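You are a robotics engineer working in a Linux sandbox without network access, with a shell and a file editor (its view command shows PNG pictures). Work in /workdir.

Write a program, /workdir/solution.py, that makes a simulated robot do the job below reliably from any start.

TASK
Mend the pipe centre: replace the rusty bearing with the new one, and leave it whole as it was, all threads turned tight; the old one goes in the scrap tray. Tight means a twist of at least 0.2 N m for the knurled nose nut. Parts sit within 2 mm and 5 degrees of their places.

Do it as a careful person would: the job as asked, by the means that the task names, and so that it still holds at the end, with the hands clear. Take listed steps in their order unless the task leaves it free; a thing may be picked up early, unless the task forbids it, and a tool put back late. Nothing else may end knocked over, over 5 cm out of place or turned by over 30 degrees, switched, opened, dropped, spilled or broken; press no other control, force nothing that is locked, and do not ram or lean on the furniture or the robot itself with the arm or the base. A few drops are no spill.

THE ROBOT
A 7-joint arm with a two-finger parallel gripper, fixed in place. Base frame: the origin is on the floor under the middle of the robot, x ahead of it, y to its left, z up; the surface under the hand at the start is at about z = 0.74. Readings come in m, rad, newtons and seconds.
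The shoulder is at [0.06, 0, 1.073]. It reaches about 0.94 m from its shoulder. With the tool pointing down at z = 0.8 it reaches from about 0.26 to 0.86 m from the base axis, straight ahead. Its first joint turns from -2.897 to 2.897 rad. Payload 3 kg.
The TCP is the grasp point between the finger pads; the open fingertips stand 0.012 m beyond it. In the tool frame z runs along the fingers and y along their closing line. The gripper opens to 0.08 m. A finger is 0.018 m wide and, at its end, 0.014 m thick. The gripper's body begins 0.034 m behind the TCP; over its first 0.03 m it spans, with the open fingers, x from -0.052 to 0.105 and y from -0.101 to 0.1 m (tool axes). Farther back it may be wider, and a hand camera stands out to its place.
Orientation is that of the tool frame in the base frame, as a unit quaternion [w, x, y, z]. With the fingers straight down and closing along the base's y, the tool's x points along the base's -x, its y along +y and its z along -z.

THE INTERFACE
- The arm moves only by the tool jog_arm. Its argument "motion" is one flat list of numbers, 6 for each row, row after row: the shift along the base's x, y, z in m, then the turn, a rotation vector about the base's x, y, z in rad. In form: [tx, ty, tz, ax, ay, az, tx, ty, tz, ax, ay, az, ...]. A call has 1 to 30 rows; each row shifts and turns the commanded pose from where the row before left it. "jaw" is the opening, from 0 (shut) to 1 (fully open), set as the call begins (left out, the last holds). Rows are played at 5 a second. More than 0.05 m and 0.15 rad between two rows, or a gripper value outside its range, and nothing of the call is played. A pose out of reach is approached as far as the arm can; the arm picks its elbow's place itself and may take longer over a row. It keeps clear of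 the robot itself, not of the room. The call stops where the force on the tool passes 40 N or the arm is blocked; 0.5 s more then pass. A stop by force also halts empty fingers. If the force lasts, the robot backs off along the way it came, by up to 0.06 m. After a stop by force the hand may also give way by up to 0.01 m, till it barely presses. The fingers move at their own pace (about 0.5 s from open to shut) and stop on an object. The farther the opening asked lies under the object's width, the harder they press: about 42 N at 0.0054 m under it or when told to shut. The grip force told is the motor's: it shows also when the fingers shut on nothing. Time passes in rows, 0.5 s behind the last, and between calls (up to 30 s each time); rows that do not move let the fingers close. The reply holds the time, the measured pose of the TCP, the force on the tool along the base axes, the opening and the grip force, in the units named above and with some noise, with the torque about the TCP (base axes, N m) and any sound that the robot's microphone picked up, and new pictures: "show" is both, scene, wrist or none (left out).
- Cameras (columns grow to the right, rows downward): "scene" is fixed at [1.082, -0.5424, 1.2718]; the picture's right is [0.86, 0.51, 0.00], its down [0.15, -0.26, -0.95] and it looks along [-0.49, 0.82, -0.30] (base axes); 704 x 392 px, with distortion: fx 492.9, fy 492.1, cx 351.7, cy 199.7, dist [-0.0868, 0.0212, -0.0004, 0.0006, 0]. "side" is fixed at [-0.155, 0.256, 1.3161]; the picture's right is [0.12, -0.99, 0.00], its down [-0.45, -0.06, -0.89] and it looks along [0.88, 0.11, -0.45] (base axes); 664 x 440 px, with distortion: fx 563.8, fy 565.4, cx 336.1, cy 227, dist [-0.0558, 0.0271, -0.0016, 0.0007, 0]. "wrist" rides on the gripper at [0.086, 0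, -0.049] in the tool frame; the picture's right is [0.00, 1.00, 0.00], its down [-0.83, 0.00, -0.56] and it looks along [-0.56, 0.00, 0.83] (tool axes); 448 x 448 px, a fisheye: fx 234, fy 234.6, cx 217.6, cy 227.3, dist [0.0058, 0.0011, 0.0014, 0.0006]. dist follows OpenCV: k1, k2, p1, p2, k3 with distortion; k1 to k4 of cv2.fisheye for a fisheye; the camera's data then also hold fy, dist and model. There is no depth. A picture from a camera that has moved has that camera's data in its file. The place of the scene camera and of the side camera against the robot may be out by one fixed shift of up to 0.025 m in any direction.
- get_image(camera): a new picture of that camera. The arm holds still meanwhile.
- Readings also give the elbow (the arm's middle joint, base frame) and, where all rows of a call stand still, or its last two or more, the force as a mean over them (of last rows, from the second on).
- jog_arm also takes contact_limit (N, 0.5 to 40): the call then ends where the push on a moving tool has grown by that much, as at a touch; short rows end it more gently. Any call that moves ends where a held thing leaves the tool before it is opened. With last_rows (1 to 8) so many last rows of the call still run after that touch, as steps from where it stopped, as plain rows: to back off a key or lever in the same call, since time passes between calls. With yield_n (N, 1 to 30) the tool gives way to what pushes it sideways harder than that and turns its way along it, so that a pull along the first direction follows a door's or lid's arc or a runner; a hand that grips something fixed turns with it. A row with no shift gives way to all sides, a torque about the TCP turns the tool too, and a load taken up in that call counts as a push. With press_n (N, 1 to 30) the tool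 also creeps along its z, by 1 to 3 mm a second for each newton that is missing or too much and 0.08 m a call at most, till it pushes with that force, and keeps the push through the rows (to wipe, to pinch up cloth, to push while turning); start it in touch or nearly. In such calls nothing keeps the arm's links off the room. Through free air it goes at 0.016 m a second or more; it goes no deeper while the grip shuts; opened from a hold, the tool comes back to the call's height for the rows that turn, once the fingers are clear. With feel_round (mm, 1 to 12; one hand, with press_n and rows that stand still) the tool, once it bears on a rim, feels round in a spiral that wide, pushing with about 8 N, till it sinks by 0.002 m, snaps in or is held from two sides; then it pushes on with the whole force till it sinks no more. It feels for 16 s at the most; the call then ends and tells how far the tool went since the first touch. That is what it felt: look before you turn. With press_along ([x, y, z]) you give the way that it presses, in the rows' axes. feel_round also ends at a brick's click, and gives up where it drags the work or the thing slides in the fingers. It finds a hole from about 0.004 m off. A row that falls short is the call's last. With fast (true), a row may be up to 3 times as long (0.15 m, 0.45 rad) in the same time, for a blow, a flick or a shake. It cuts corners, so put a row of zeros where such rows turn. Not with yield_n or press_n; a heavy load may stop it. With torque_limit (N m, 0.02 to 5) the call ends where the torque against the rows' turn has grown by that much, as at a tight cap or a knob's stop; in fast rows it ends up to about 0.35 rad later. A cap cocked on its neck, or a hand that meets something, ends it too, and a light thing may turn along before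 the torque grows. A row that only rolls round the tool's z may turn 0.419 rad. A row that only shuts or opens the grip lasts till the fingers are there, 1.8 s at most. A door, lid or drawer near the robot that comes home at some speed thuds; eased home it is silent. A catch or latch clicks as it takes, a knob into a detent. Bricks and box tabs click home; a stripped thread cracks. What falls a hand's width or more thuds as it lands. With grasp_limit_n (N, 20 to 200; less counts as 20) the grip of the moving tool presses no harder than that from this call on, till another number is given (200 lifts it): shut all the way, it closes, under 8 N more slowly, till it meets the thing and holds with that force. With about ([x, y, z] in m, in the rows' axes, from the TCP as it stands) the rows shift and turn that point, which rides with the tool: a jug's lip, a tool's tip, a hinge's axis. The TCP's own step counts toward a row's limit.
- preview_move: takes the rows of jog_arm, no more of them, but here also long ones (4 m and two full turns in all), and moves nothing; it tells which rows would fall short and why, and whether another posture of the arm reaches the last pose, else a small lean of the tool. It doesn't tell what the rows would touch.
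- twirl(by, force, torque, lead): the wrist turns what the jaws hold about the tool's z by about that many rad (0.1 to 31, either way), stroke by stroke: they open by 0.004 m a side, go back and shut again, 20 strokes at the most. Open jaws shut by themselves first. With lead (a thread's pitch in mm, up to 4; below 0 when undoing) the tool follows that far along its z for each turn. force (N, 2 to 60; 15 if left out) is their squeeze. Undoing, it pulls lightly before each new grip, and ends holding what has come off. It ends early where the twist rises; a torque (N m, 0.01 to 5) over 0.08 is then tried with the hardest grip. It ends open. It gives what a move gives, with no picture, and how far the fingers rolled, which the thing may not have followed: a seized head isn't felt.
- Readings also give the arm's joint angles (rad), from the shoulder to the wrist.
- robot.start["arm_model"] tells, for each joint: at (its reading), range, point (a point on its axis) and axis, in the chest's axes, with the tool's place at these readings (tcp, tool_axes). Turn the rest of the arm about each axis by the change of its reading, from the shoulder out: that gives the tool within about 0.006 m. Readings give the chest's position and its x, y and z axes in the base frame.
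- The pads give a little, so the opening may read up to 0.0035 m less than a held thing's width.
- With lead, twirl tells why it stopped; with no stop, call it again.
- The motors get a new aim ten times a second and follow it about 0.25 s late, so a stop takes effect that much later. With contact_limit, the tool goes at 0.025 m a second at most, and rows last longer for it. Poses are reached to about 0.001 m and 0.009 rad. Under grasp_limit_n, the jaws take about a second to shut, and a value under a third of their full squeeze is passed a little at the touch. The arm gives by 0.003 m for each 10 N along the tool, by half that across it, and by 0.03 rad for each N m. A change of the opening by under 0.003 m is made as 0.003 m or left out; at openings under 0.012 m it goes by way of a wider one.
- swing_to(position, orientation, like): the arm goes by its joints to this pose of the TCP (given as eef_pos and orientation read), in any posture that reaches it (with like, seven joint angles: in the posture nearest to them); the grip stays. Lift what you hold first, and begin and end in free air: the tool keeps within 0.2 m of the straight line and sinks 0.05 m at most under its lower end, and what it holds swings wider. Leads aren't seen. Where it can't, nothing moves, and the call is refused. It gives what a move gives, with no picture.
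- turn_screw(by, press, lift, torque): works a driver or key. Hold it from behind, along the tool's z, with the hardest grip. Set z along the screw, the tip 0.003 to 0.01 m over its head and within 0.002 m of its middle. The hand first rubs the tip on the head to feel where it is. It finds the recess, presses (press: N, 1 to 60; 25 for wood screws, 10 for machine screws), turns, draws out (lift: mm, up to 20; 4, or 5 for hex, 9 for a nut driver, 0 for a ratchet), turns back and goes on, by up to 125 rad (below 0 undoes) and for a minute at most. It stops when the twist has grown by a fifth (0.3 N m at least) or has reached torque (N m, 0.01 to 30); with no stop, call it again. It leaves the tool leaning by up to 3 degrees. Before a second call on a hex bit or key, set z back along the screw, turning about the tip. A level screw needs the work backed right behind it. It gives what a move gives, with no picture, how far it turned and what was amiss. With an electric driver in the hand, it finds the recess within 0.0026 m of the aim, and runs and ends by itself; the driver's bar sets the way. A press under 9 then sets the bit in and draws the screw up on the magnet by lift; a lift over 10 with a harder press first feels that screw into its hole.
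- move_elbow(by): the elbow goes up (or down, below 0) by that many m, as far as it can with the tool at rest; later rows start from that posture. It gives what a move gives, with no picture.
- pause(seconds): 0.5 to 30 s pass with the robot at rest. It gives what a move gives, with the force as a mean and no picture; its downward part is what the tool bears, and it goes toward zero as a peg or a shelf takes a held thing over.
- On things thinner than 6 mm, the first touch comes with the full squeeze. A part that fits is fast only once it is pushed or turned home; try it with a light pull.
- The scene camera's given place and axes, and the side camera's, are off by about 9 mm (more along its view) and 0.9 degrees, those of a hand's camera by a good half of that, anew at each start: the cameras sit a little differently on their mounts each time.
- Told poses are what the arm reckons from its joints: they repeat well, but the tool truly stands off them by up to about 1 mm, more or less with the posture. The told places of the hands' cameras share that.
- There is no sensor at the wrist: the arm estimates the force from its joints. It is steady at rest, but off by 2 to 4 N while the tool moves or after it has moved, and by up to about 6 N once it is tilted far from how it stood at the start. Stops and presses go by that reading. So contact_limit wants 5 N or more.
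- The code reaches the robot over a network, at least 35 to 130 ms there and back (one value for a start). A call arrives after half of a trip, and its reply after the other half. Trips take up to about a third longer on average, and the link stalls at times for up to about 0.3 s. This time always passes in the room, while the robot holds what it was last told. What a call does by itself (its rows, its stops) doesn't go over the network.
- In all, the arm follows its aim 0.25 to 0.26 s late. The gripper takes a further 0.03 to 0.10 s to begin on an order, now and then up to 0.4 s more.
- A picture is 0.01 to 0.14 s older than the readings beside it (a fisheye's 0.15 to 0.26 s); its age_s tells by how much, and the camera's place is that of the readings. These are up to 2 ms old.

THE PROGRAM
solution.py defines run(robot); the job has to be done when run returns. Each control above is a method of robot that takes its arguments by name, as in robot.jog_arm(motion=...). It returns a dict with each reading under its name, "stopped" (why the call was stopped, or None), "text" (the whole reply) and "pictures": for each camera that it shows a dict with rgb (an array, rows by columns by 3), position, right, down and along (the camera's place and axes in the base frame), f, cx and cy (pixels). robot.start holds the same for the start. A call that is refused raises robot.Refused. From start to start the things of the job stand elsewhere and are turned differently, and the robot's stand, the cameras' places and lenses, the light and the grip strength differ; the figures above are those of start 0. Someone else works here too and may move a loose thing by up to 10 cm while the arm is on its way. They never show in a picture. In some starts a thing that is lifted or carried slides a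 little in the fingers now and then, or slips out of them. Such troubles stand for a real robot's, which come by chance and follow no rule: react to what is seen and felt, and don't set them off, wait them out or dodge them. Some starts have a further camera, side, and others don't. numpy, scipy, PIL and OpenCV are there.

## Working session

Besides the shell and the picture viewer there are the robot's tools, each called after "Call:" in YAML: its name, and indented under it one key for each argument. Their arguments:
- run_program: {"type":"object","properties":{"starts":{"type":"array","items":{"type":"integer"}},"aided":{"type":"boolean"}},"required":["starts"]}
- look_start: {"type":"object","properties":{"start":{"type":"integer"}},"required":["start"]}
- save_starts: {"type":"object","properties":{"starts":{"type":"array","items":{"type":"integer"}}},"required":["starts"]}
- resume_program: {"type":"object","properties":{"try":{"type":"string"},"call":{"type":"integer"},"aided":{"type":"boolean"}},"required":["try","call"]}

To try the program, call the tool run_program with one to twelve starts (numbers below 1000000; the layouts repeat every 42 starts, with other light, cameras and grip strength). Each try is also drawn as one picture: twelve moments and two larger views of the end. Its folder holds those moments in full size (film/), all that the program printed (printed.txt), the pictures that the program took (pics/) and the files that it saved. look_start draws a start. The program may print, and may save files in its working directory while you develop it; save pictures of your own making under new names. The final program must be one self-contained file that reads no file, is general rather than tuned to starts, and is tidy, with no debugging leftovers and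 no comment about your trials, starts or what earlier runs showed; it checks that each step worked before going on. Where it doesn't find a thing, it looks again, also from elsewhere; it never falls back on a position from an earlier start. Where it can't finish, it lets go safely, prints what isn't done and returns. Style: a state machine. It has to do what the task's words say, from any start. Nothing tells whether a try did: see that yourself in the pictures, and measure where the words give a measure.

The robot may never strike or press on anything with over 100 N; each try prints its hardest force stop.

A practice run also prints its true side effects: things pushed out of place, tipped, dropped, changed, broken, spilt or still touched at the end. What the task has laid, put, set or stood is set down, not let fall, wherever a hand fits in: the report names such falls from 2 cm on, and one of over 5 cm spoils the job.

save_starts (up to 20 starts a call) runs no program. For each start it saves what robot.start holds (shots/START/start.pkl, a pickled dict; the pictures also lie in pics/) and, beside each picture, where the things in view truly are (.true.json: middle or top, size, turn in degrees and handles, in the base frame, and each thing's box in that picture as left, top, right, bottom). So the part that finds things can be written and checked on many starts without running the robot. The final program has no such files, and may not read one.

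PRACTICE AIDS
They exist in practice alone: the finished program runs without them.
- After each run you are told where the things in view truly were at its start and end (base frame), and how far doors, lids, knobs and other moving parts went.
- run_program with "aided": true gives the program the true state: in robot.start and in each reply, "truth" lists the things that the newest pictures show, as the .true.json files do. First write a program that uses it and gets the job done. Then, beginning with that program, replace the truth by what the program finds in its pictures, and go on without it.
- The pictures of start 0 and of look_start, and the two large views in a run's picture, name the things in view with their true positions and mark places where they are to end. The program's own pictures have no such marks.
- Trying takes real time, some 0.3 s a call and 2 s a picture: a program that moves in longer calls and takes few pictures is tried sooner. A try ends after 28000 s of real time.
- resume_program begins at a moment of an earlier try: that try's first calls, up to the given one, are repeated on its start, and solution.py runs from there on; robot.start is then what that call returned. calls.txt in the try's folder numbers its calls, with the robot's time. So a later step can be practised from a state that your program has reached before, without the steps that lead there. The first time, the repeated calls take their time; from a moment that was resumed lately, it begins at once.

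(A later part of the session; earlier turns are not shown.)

View /workdir/pics/m.png

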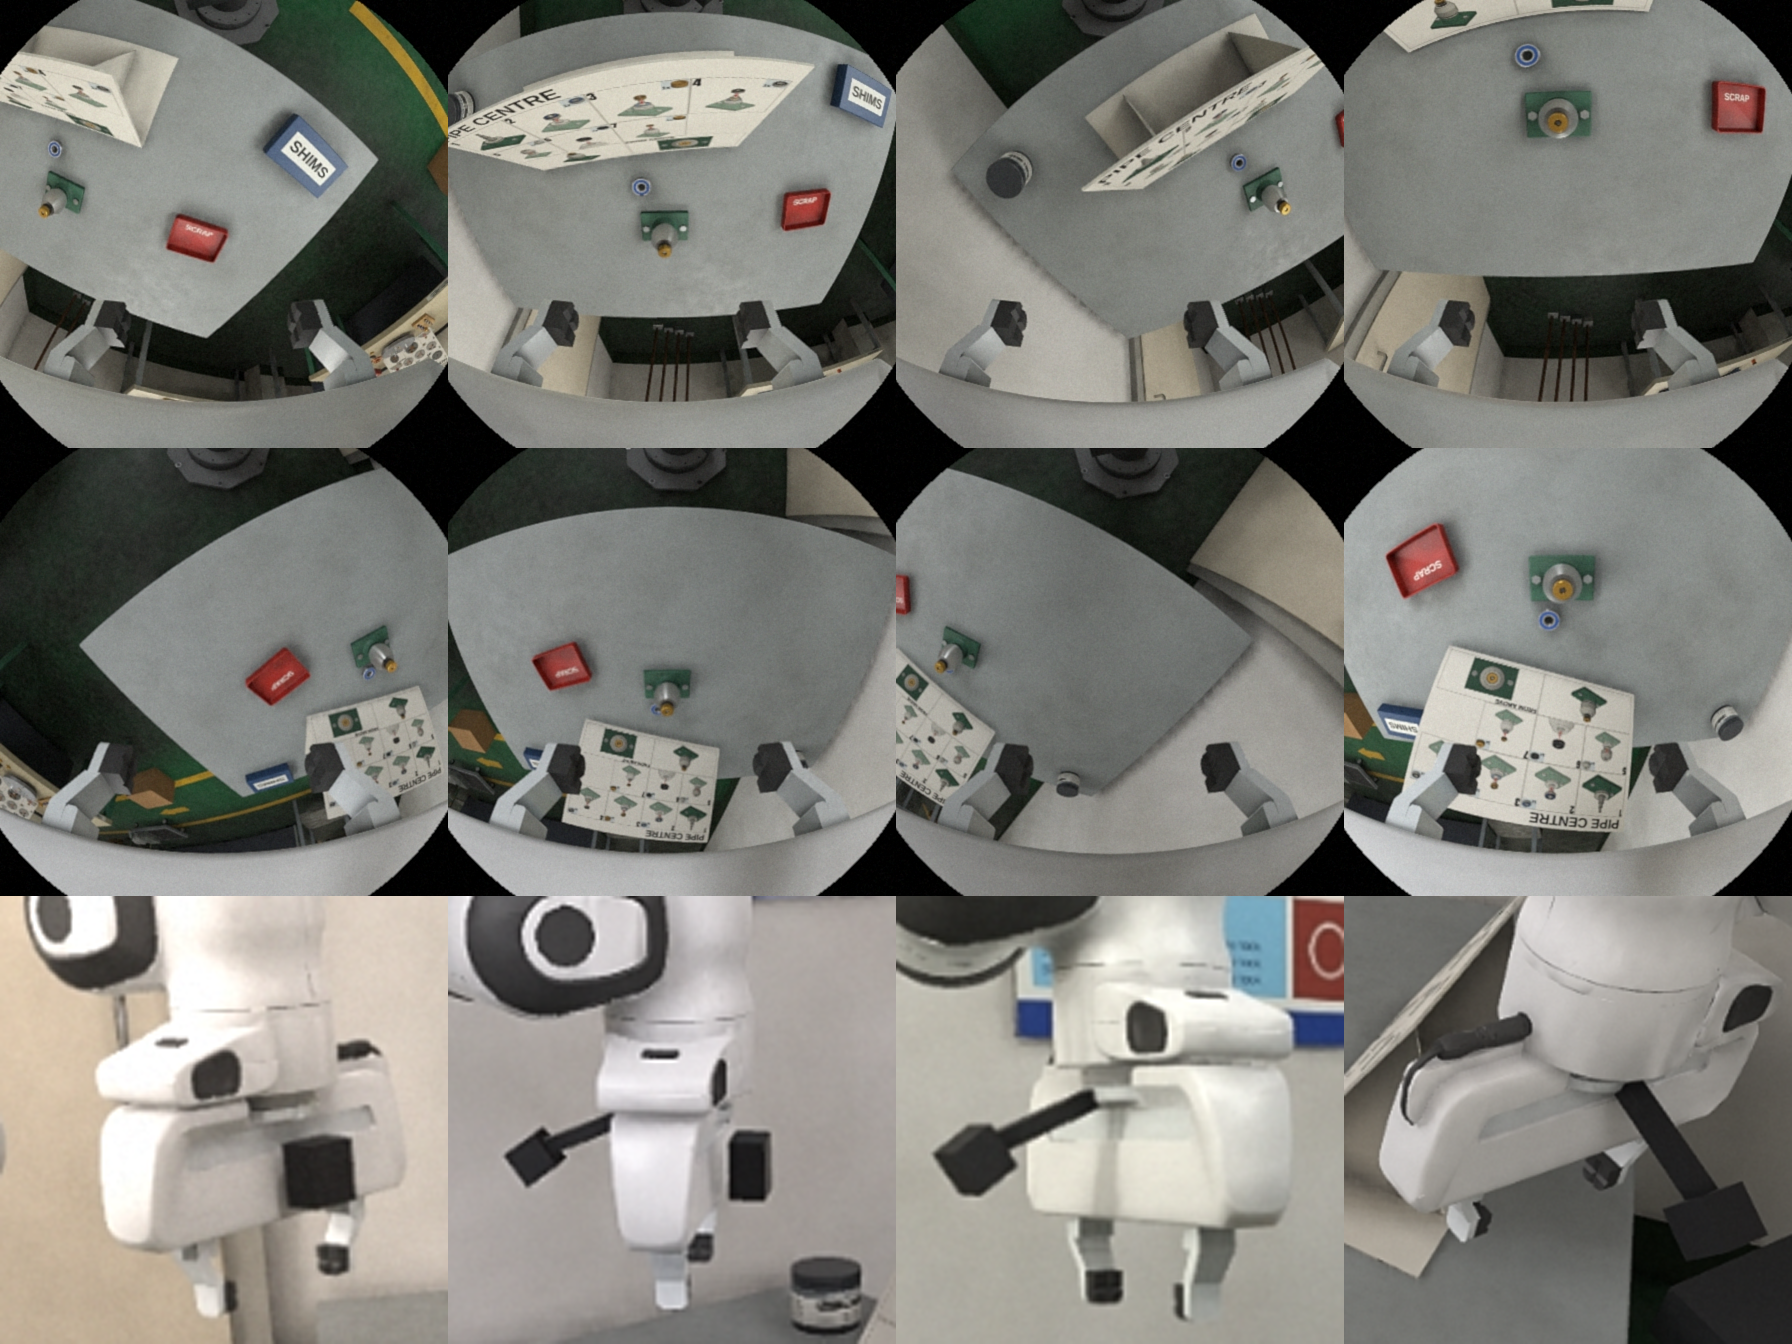

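```bash
cd /workdir && cat xlib.py && cat exp1.py && cat pr.sh && ls runs | tail -30
```

```text
import numpy as np, cv2, pickle, json
from scipy.spatial.transform import Rotation as Rot
np.set_printoptions(precision=4, suppress=True, linewidth=200)
DOWN = np.diag([-1., 1., -1.])
def Rz(a): return Rot.from_rotvec([0,0,a]).as_matrix()
def down(yaw): return Rz(yaw) @ DOWN
def rmat(q): return Rot.from_quat([q[1],q[2],q[3],q[0]]).as_matrix()
class X:
    def __init__(s, robot):
        s.r=robot; s.last=robot.start; s.n=0; s.log=[]; s.sync()
    def sync(s):
        s.cp=s.p; s.cy=s.yaw; s.cR=s.R
    @property
    def p(s): return np.array(s.last['eef_pos'])
    @property
    def R(s): return rmat(s.last['orientation'])
    @property
    def yaw(s):
        M=s.R@DOWN; a=np.arctan2(M[1,0],M[0,0]); q=s.last['joint angles']; b=q[0]+q[2]-q[6]
        return a+2*np.pi*np.round((b-a)/(2*np.pi))
    def call(s,name,tag='',**k):
        r=getattr(s.r,name)(**k); 
        if 'eef_pos' in r: s.last=r
        extra=[l for l in r['text'].split('\n') if not l.startswith(('clock','eef_pos','orientation','ft_force','wrist_torque','width','finger_force','joint angles','elbow','chest','truth','joints allow','stopped','mean force','stops so far'))]
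        print(f"{len(s.log)+1}[{name[:3]} {tag}] t={r.get('clock')} p={r.get('eef_pos')} yaw={s.yaw:.3f} F={r.get('mean force',r.get('ft_force'))} Tz={r.get('wrist_torque',[0]*3)[2]} w={r.get('width')} g={r.get('finger_force')}", (r.get('stopped') or '')[:60], *extra)
        s.log.append((name,tag,k,r))
        if r['stopped'] and "row's line" in r['stopped']: s.cp=np.r_[s.cp[:2],s.p[2]]
        elif name!='jog_arm' or r['stopped'] or 'press_n' in k or 'yield_n' in k: s.sync()
        return r
    def go(s,p=None,yaw=None,R=None,step=0.04,astep=0.14,tag='',**k):
        p=s.cp if p is None else np.array(p,float)
        d=p-s.cp
        if R is None:
            yaw=s.cy if yaw is None else yaw
            dy=yaw-s.cy
            tilt=Rot.from_matrix(down(s.cy)@s.cR.T).as_rotvec()
            a=np.array([0,0,dy])+(tilt if abs(dy)<0.3 else 0)
            s.cy=yaw
        else: a=Rot.from_matrix(R@s.cR.T).as_rotvec()
        n=int(max(1,np.ceil(np.linalg.norm(d)/step),np.ceil(np.linalg.norm(a)/astep)))
        row=list(np.r_[d,a]/n)
        s.cp=p; s.cR=Rot.from_rotvec(a).as_matrix()@s.cR
        while n>0:
            m=min(n,30); n-=m
            r=s.call('jog_arm',tag,motion=[float(v) for v in row*m],**k)
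            if r['stopped']: break
        return r
    def z(s,z,**k): return s.go([s.cp[0],s.cp[1],z],**k)
    def still(s,n=3,tag='',**k): return s.call('jog_arm',tag,motion=[0.]*6*n,**k)
    def truth(s,r=None):
        r=r or s.last
        T=r.get('truth')
        return {t['name']:t for t in T} if T else {}
    def tell(s,*names):
        for n,t in s.truth().items():
            if (not names and n not in('leaflet','scrap tray','centre scrap','shim case')) or n in names: print('    ',n,t.get('centre'),t['size'],t.get('tilt'),t.get('foot_top_z'))
    def save(s): pickle.dump(s.log,open('log.pkl','wb'))
def run(robot):
    x=X(robot)
    T=x.truth()
    c=np.array(T['knurled nose nut']['centre'])
    S=np.array([.06,0])
    def pol(a,r,z): return np.r_[S+r*np.array([np.cos(a),np.sin(a)]),z]
    try:
        x.z(1.15)
        a=np.arctan2(c[1],c[0]-.06); r=np.hypot(c[1],c[0]-.06)
        a0=np.arctan2(x.p[1],x.p[0]-.06)
        for d in ((-.55,0,.55) if a0<a else (.55,0,-.55)):
            x.go(pol(a+d,.5,1.15),yaw=a+d,show='wrist',tag='survey')
        x.go(pol(a,min(r+.06,.76),1.10),yaw=a,show='wrist',tag='high')
        x.go(np.r_[c[:2],1.10],yaw=a)
        x.go(c+[0,0,.12],yaw=a,show='wrist',tag='mid')
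        x.go(c+[0,0,.045],yaw=a,show='wrist',tag='low')
        for d in (-1.1,1.2,2.4): x.go(c+[0,0,.045],yaw=a+d,show='wrist',tag='low')
    finally:
        x.save()
#!/bin/bash
d=$(ls -d runs/*| tail -1); sed 's/yaw=-\?0.00. //; s/ g=.*stopped/ STOP/; s/ g=.*//; s/\[jog /[/; s/ t=[0-9.]*//; s/ in row.*//' $d/printed.txt
002_start1
004_start19
005_start19
006_start19
007_start19
008_start19
009_start19
010_start19
011_start1
011_start10
011_start12
011_start16
011_start26
011_start30
011_start31
011_start33
011_start36
011_start37
011_start4
011_start7
```

```bash
cd /workdir && python3 -c "
import pickle,numpy as np
s=pickle.load(open('shots/0/start.pkl','rb'))
for k,v in s.items():
    if k=='pictures':
        for c,p in v.items(): print(c,{a:(b if a!='rgb' else b.shape) for a,b in p.items()})
    else: print(k,':',v)
"; cat shots/0/pics/*scene.true.json | head -150
```

```text
stopped : None
text : clock: 0.0
eef_pos: [0.4583, 0.038, 1.0331]
orientation: [-0.001, 0.0, 1.0, 0.0]
ft_force: [-0.1, -0.5, 0.2]
wrist_torque: [0.04, 0.04, 0.04]
width: 0.0801
finger_force: 0.0
joint angles: [0.084, -0.403, 0.01, 2.594, 0.005, 0.953, 0.091]
elbow: [0.012, -0.0032, 1.3961]
chest position: [0.0001, -0.0001, 1.0728]
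chest axes: [[1.0, 0.0, 0.0], [0.0, 1.0, 0.0], [0.0, 0.0, 1.0]]
clock : 0.0
eef_pos : [0.4583, 0.038, 1.0331]
orientation : [-0.001, 0.0, 1.0, 0.0]
ft_force : [-0.1, -0.5, 0.2]
wrist_torque : [0.04, 0.04, 0.04]
width : 0.0801
finger_force : 0.0
joint angles : [0.084, -0.403, 0.01, 2.594, 0.005, 0.953, 0.091]
elbow : [0.012, -0.0032, 1.3961]
chest position : [0.0001, -0.0001, 1.0728]
chest axes : [[1.0, 0.0, 0.0], [0.0, 1.0, 0.0], [0.0, 0.0, 1.0]]
scene {'position': array([ 1.082 , -0.5424,  1.2718]), 'right': array([0.861 , 0.5087, 0.    ]), 'down': array([ 0.1523, -0.2579, -0.9541]), 'along': array([-0.4853,  0.8214, -0.2995]), 'f': 492.9, 'cx': 351.7, 'cy': 199.7, 'fy': 492.1, 'dist': array([-0.0868,  0.0212, -0.0004,  0.0006,  0.    ]), 'model': 'radial', 'age_s': 0.067, 'rgb': (392, 704, 3)}
wrist {'position': array([0.3724, 0.0377, 1.0821]), 'right': array([7.0e-04, 1.0e+00, 1.8e-03]), 'down': array([ 0.8266, -0.0016,  0.5629]), 'along': array([ 0.5629,  0.001 , -0.8266]), 'f': 234.0, 'cx': 217.6, 'cy': 227.3, 'fy': 234.6, 'dist': array([0.0058, 0.0011, 0.0014, 0.0006]), 'model': 'fisheye', 'age_s': 0.206, 'rgb': (448, 448, 3)}
side {'position': array([-0.155 ,  0.256 ,  1.3161]), 'right': array([ 0.123 , -0.9924,  0.    ]), 'down': array([-0.4512, -0.0559, -0.8907]), 'along': array([ 0.8839,  0.1095, -0.4547]), 'f': 563.8, 'cx': 336.1, 'cy': 227.0, 'fy': 565.4, 'dist': array([-0.0558,  0.0271, -0.0016,  0.0007,  0.    ]), 'model': 'radial', 'age_s': 0.097, 'rgb': (440, 664, 3)}
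arm_model : {'at': [0.0843, -0.40404, 0.0103, 2.59408, 0.00541, 0.9526, 0.09111], 'range': [[-2.86234, 2.86234], [-1.72788, 1.72788], [-2.86234, 2.86234], [0.10472, 3.03687], [-2.86234, 2.86234], [-0.57596, 3.12414], [-3.64774, 2.07694]], 'point': [[0.06, 0.0, 0.0], [0.06, 0.0, 0.0], [-0.0638, -0.0105, 0.2906], [0.0117, -0.0032, 0.323], [0.3708, 0.0299, 0.1673], [0.3708, 0.0299, 0.1673], [0.4583, 0.0379, 0.0602]], 'axis': [[0.0, 0.0, 1.0], [-0.0842, 0.9965, 0.0], [-0.3917, -0.0331, 0.9195], [-0.0936, 0.9956, -0.0041], [0.8109, 0.0739, -0.5805], [-0.0906, 0.9959, 0.0003], [-0.0011, 0.0002, -1.0]], 'slides': [False, False, False, False, False, False, False], 'tcp': [0.4582, 0.0379, -0.0398], 'tool_axes': [[-1.0, 0.0004, 0.0011], [0.0004, 1.0, 0.0002], [-0.0011, 0.0002, -1.0]]}
{"time_s": 0.0, "things": [{"name": "new bearing", "centre": [0.606, 0.56, 0.746], "size": [0.04, 0.04, 0.012], "yaw": -14.0, "tilt": 0, "foot_top_z": [0.74, 0.752], "box": [394, 246, 410, 255]}, {"name": "centre cone", "centre": [0.488, 0.559, 0.802], "size": [0.058, 0.058, 0.041], "yaw": -45.0, "tilt": 0, "foot_top_z": [0.782, 0.823], "box": [352, 214, 373, 234]}, {"name": "retaining collar", "centre": [0.488, 0.559, 0.828], "size": [0.028, 0.028, 0.008], "yaw": -45.0, "tilt": 0, "foot_top_z": [0.824, 0.832], "box": [357, 213, 367, 217]}, {"name": "knurled nose nut", "centre": [0.488, 0.559, 0.838], "size": [0.026, 0.026, 0.012], "yaw": -45.0, "tilt": 0, "foot_top_z": [0.832, 0.844], "box": [357, 207, 367, 214]}, {"name": "centre scrap", "top": [0.63, 0.408, 0.744], "size": [0.124, 0.094], "yaw": -16.0}]}
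```

View /workdir/start0/pics/000_scene.png

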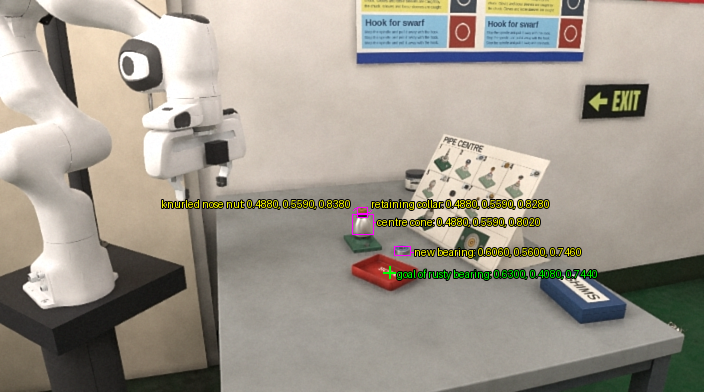

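View /workdir/start0/pics/000_side.png

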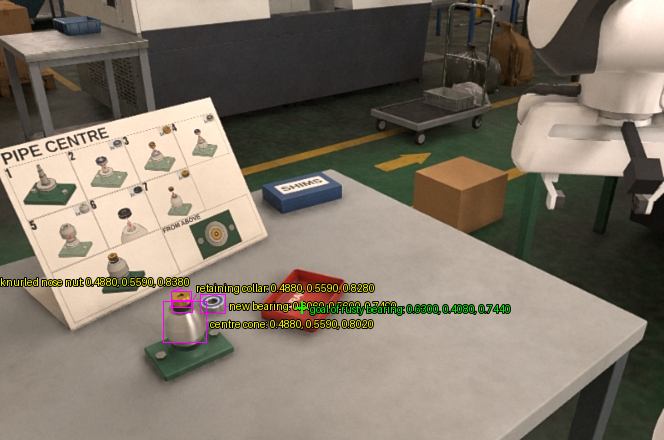

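```bash
cd /workdir && ls pics runs/010_start19 runs/010_start19/* | head -120; python3 - <<'E'
import pickle,json,glob,numpy as np
for i in range(40):
    T={}
    for f in glob.glob(f'shots/{i}/pics/*.true.json'):
        for t in json.load(open(f))['things']: T[t['name']]=t
    s=pickle.load(open(f'shots/{i}/start.pkl','rb'))
    def g(n):
        t=T.get(n)
        if not t: return '   -   '
        c=t.get('centre') or t.get('top'); return '(%.2f,%.2f r%.2f y%d)'%(c[0],c[1],np.hypot(c[0]-.06,c[1]),t['yaw'])
    print(i,'nut',g('knurled nose nut'),'brg',g('new bearing'),'tray',g('centre scrap'),'leaf',g('leaflet'),'shim',g('shim case'),[k for k in T if k not in('knurled nose nut','new bearing','centre scrap','leaflet','shim case','scrap tray','centre cone','retaining collar')])
E
```

```text
runs/010_start19/calls.txt
runs/010_start19/film.png
runs/010_start19/log.pkl
runs/010_start19/printed.txt
runs/010_start19/solution.py

pics:
m.png
m1.png
m2.png
m3.png
z.png

runs/010_start19:
calls.txt
film
film.png
log.pkl
pics
printed.txt
solution.py

runs/010_start19/film:
00_335s.png
01_355s.png
02_375s.png
03_394s.png
04_416s.png
05_437s.png
06_486s.png
07_512s.png
08_539s.png
09_568s.png
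10_598s.png
11_617s.png

runs/010_start19/pics:
186_wrist.json
186_wrist.png
207_wrist.json
207_wrist.png
237_wrist.json
237_wrist.png
278_wrist.json
278_wrist.png
317_wrist.json
317_wrist.png
320_wrist.json
320_wrist.png
0 nut (0.49,0.56 r0.70 y-45) brg (0.61,0.56 r0.78 y-14) tray (0.63,0.41 r0.70 y-16) leaf    -    shim    -    []
1 nut (0.49,0.49 r0.65 y-45) brg (0.44,0.80 r0.88 y-98) tray (0.66,0.34 r0.69 y-6) leaf (0.71,0.59 r0.87 y-47) shim    -    []
2 nut (0.49,0.49 r0.65 y-45) brg (0.45,0.62 r0.73 y-157) tray (0.58,0.25 r0.58 y-34) leaf    -    shim    -    []
3 nut (0.45,0.52 r0.65 y-45) brg (0.25,0.59 r0.62 y-29) tray (0.72,0.36 r0.75 y-14) leaf    -    shim    -    []
4 nut (0.59,0.52 r0.75 y-45) brg (0.52,0.67 r0.81 y-138) tray (0.80,0.31 r0.80 y-29) leaf    -    shim    -    []
5 nut (0.42,0.56 r0.66 y-45) brg (0.30,0.71 r0.75 y176) tray (0.55,0.27 r0.56 y-16) leaf    -    shim    -    []
6 nut (0.38,0.59 r0.68 y-45) brg (0.38,0.45 r0.55 y-127) tray (0.52,0.40 r0.61 y-34) leaf    -    shim    -    []
7 nut (0.57,0.50 r0.72 y135) brg (0.53,0.40 r0.62 y76) tray (0.29,0.72 r0.75 y143) leaf    -    shim (0.01,0.57 r0.58 y129) []
8 nut (0.49,0.63 r0.76 y-45) brg (0.38,0.70 r0.77 y140) tray (0.79,0.41 r0.84 y-8) leaf    -    shim    -    []
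9 nut (0.64,0.00 r0.58 y-90) brg (0.59,0.30 r0.61 y-47) tray (0.54,-0.29 r0.56 y-69) leaf    -    shim    -    []
10 nut (0.57,0.50 r0.72 y135) brg (0.64,0.40 r0.70 y111) tray (0.28,0.62 r0.65 y151) leaf    -    shim (0.01,0.57 r0.58 y129) []
11 nut (0.38,0.59 r0.68 y-45) brg (0.27,0.71 r0.74 y-74) tray (0.66,0.45 r0.75 y-84) leaf    -    shim    -    []
12 nut (0.42,0.56 r0.66 y-45) brg (0.24,0.82 r0.84 y52) tray (0.55,0.35 r0.61 y-10) leaf    -    shim    -    []
13 nut (0.49,0.49 r0.65 y-45) brg (0.38,0.60 r0.67 y18) tray (0.80,0.36 r0.82 y-74) leaf    -    shim    -    []
14 nut (0.52,0.59 r0.75 y-45) brg (0.40,0.58 r0.67 y-27) tray (0.61,0.36 r0.66 y-23) leaf    -    shim    -    []
15 nut (0.56,0.49 r0.70 y-45) brg (0.50,0.40 r0.59 y135) tray (0.75,0.31 r0.75 y-22) leaf    -    shim    -    []
16 nut (0.56,0.49 r0.70 y-45) brg (0.42,0.68 r0.77 y-120) tray (0.85,0.31 r0.85 y-7) leaf    -    shim    -    []
17 nut (0.45,0.59 r0.71 y-45) brg (0.21,0.72 r0.74 y-54) tray (0.73,0.35 r0.75 y-55) leaf    -    shim    -    []
18 nut (0.49,0.56 r0.70 y-45) brg (0.37,0.67 r0.74 y55) tray (0.73,0.50 r0.83 y-51) leaf    -    shim    -    []
19 nut (0.64,0.10 r0.59 y-90) brg (0.72,0.21 r0.69 y135) tray (0.52,-0.17 r0.49 y-124) leaf    -    shim    -    []
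20 nut (0.49,0.56 r0.70 y-45) brg (0.36,0.69 r0.75 y-8) tray (0.71,0.26 r0.70 y-10) leaf    -    shim    -    []
21 nut (0.45,0.52 r0.65 y-45) brg (0.35,0.60 r0.67 y-83) tray (0.58,0.31 r0.61 y-28) leaf    -    shim    -    []
22 nut (0.64,0.05 r0.58 y-90) brg (0.68,0.19 r0.65 y-49) tray (0.73,-0.26 r0.71 y-78) leaf    -    shim    -    []
23 nut (0.52,0.45 r0.65 y-45) brg (0.37,0.50 r0.59 y103) tray (0.67,0.24 r0.65 y-55) leaf    -    shim    -    []
24 nut (0.45,0.52 r0.65 y-45) brg (0.19,0.52 r0.53 y165) tray (0.70,0.36 r0.74 y-38) leaf    -    shim    -    []
25 nut (0.52,0.59 r0.75 y-45) brg (0.47,0.70 r0.81 y55) tray (0.65,0.35 r0.68 y-30) leaf    -    shim    -    []
26 nut (0.63,0.56 r0.80 y-45) brg (0.36,0.66 r0.73 y-169) tray (0.76,0.30 r0.76 y-61) leaf    -    shim    -    []
27 nut (0.56,0.56 r0.75 y-45) brg (0.47,0.66 r0.77 y-120) tray (0.68,0.32 r0.70 y-30) leaf    -    shim    -    []
28 nut (0.42,0.63 r0.72 y-45) brg (0.37,0.71 r0.78 y-30) tray (0.47,0.40 r0.58 y-48) leaf    -    shim    -    []
29 nut (0.52,0.52 r0.70 y-45) brg (0.38,0.59 r0.67 y173) tray (0.59,0.31 r0.61 y-29) leaf    -    shim    -    []
30 nut (0.64,0.45 r0.73 y-90) brg (0.52,0.45 r0.64 y-151) tray (0.77,0.19 r0.73 y-115) leaf    -    shim    -    []
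31 nut (0.45,0.52 r0.65 y-45) brg (0.50,0.61 r0.75 y-174) tray (0.70,0.47 r0.80 y-50) leaf    -    shim    -    []
32 nut (0.49,0.49 r0.65 y-45) brg (0.24,0.56 r0.59 y53) tray (0.66,0.34 r0.69 y-75) leaf    -    shim    -    []
33 nut (0.57,0.50 r0.72 y135) brg (0.56,0.34 r0.60 y80) tray (0.38,0.64 r0.72 y145) leaf (0.36,0.27 r0.40 y138) shim (0.01,0.57 r0.58 y129) []
34 nut (0.49,0.56 r0.70 y-45) brg (0.36,0.63 r0.70 y136) tray (0.68,0.39 r0.74 y-9) leaf    -    shim    -    []
35 nut (0.52,0.45 r0.65 y-45) brg (0.42,0.58 r0.68 y144) tray (0.65,0.29 r0.66 y-32) leaf    -    shim    -    []
36 nut (0.59,0.52 r0.75 y-45) brg (0.67,0.56 r0.83 y-54) tray (0.73,0.30 r0.74 y-30) leaf    -    shim    -    []
37 nut (0.64,0.10 r0.59 y-90) brg (0.62,0.23 r0.60 y88) tray (0.65,-0.19 r0.62 y-119) leaf    -    shim    -    []
38 nut (0.45,0.52 r0.65 y-45) brg (0.43,0.37 r0.52 y-135) tray (0.70,0.44 r0.78 y-11) leaf    -    shim    -    []
39 nut (0.49,0.56 r0.70 y-45) brg (0.26,0.68 r0.71 y-134) tray (0.65,0.26 r0.65 y-46) leaf    -    shim    -    []
```

```bash
cd /workdir && python3 - <<'E'
import pickle,json,glob,numpy as np,cv2
from collections import Counter
C=Counter()
for i in range(40):
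    for f in glob.glob(f'shots/{i}/pics/*.true.json'):
        for t in json.load(open(f))['things']: C[(t['name'],tuple(t['size']),tuple(t.get('foot_top_z',())))]+=1
    s=pickle.load(open(f'shots/{i}/start.pkl','rb'))
    C[('shoulder',tuple(np.round(np.array(s['arm_model']['point'][1])+s['chest position'],2)))]+=1
for k,v in sorted(C.items()): print(k,v)
print([np.round(pickle.load(open(f'shots/{i}/start.pkl','rb'))['eef_pos'],2).tolist() for i in range(0,40,3)])
def proj(pic,P):
    d=P-pic['position']; c=np.stack([d@pic['right'],d@pic['down'],d@pic['along']],-1)
    r=np.hypot(c[...,0],c[...,1]); th=np.arctan2(r,c[...,2]); k=pic['dist']
    td=th*(1+k[0]*th**2+k[1]*th**4+k[2]*th**6+k[3]*th**8)
    return np.stack([pic['cx']+pic['f']*td*c[...,0]/r,pic['cy']+pic['fy']*td*c[...,1]/r],-1)
ims=[]
for st in (7,4):
    L=pickle.load(open(f'runs/011_start{st}/log.pkl','rb'))
    T={}
    for n,tag,k,r in L:
        for t in r.get('truth') or []: T[t['name']]=t
    lf=T['leaflet']; print(lf)
    a=np.radians(lf['yaw']); u=np.array([np.cos(a),np.sin(a),0]); v=np.array([-np.sin(a),np.cos(a),0]); c=np.r_[lf['centre'][:2],.74]
    for n,tag,k,r in L:
        if tag=='survey' and r.get('pictures'):
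            p=r['pictures']['wrist']; im=cv2.resize(p['rgb'][...,::-1],None,fx=1.25,fy=1.25)
            V=lambda s,d,h:c+u*s*.21+v*d+[0,0,h]
            E=[(V(-1,d,h),V(1,d,h)) for d,h in((-.0965,0),(.0965,0),(.03,.265))]+[(V(s,d,0),V(s,.03,.265)) for s in(-1,1) for d in(-.0965,.0965)]
            for A,B in E:
                for q in proj(p,np.linspace(A,B,15))*1.25: cv2.circle(im,(int(q[0]),int(q[1])),1,(0,0,255),-1)
            ims.append(im[:480])
cv2.imwrite('pics/m.png',np.vstack([np.hstack(ims[:3]),np.hstack(ims[3:6])]))
E
```

```text
('centre cone', (0.058, 0.058, 0.041), (0.782, 0.823)) 120
('centre scrap', (0.124, 0.094), ()) 120
('knurled nose nut', (0.026, 0.026, 0.012), (0.832, 0.844)) 120
('leaflet', (0.42, 0.193, 0.265), (0.74, 1.005)) 6
('new bearing', (0.04, 0.04, 0.012), (0.74, 0.752)) 120
('retaining collar', (0.028, 0.028, 0.008), (0.824, 0.832)) 120
('scrap tray', (0.13, 0.1, 0.025), (0.74, 0.765)) 36
('shim case', (0.16, 0.1, 0.035), (0.74, 0.775)) 9
('shoulder', (np.float64(0.06), np.float64(-0.0), np.float64(1.07))) 40
[[0.46, 0.04, 1.03], [0.25, 0.34, 1.04], [0.31, 0.3, 1.13], [0.33, -0.27, 1.13], [-0.02, 0.42, 1.03], [0.19, 0.49, 1.08], [0.39, 0.21, 1.05], [0.21, 0.42, 1.11], [0.01, 0.55, 1.07], [0.39, 0.11, 1.07], [0.47, 0.09, 1.07], [0.16, 0.48, 1.06], [0.45, -0.05, 1.07], [-0.02, 0.48, 1.11]]
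{'name': 'leaflet', 'centre': [0.428, 0.264, 0.873], 'size': [0.42, 0.193, 0.265], 'yaw': 140.0, 'tilt': 0, 'foot_top_z': [0.74, 1.005]}
{'name': 'leaflet', 'centre': [0.793, 0.57, 0.873], 'size': [0.42, 0.193, 0.265], 'yaw': -45.0, 'tilt': 0, 'foot_top_z': [0.74, 1.005]}
```

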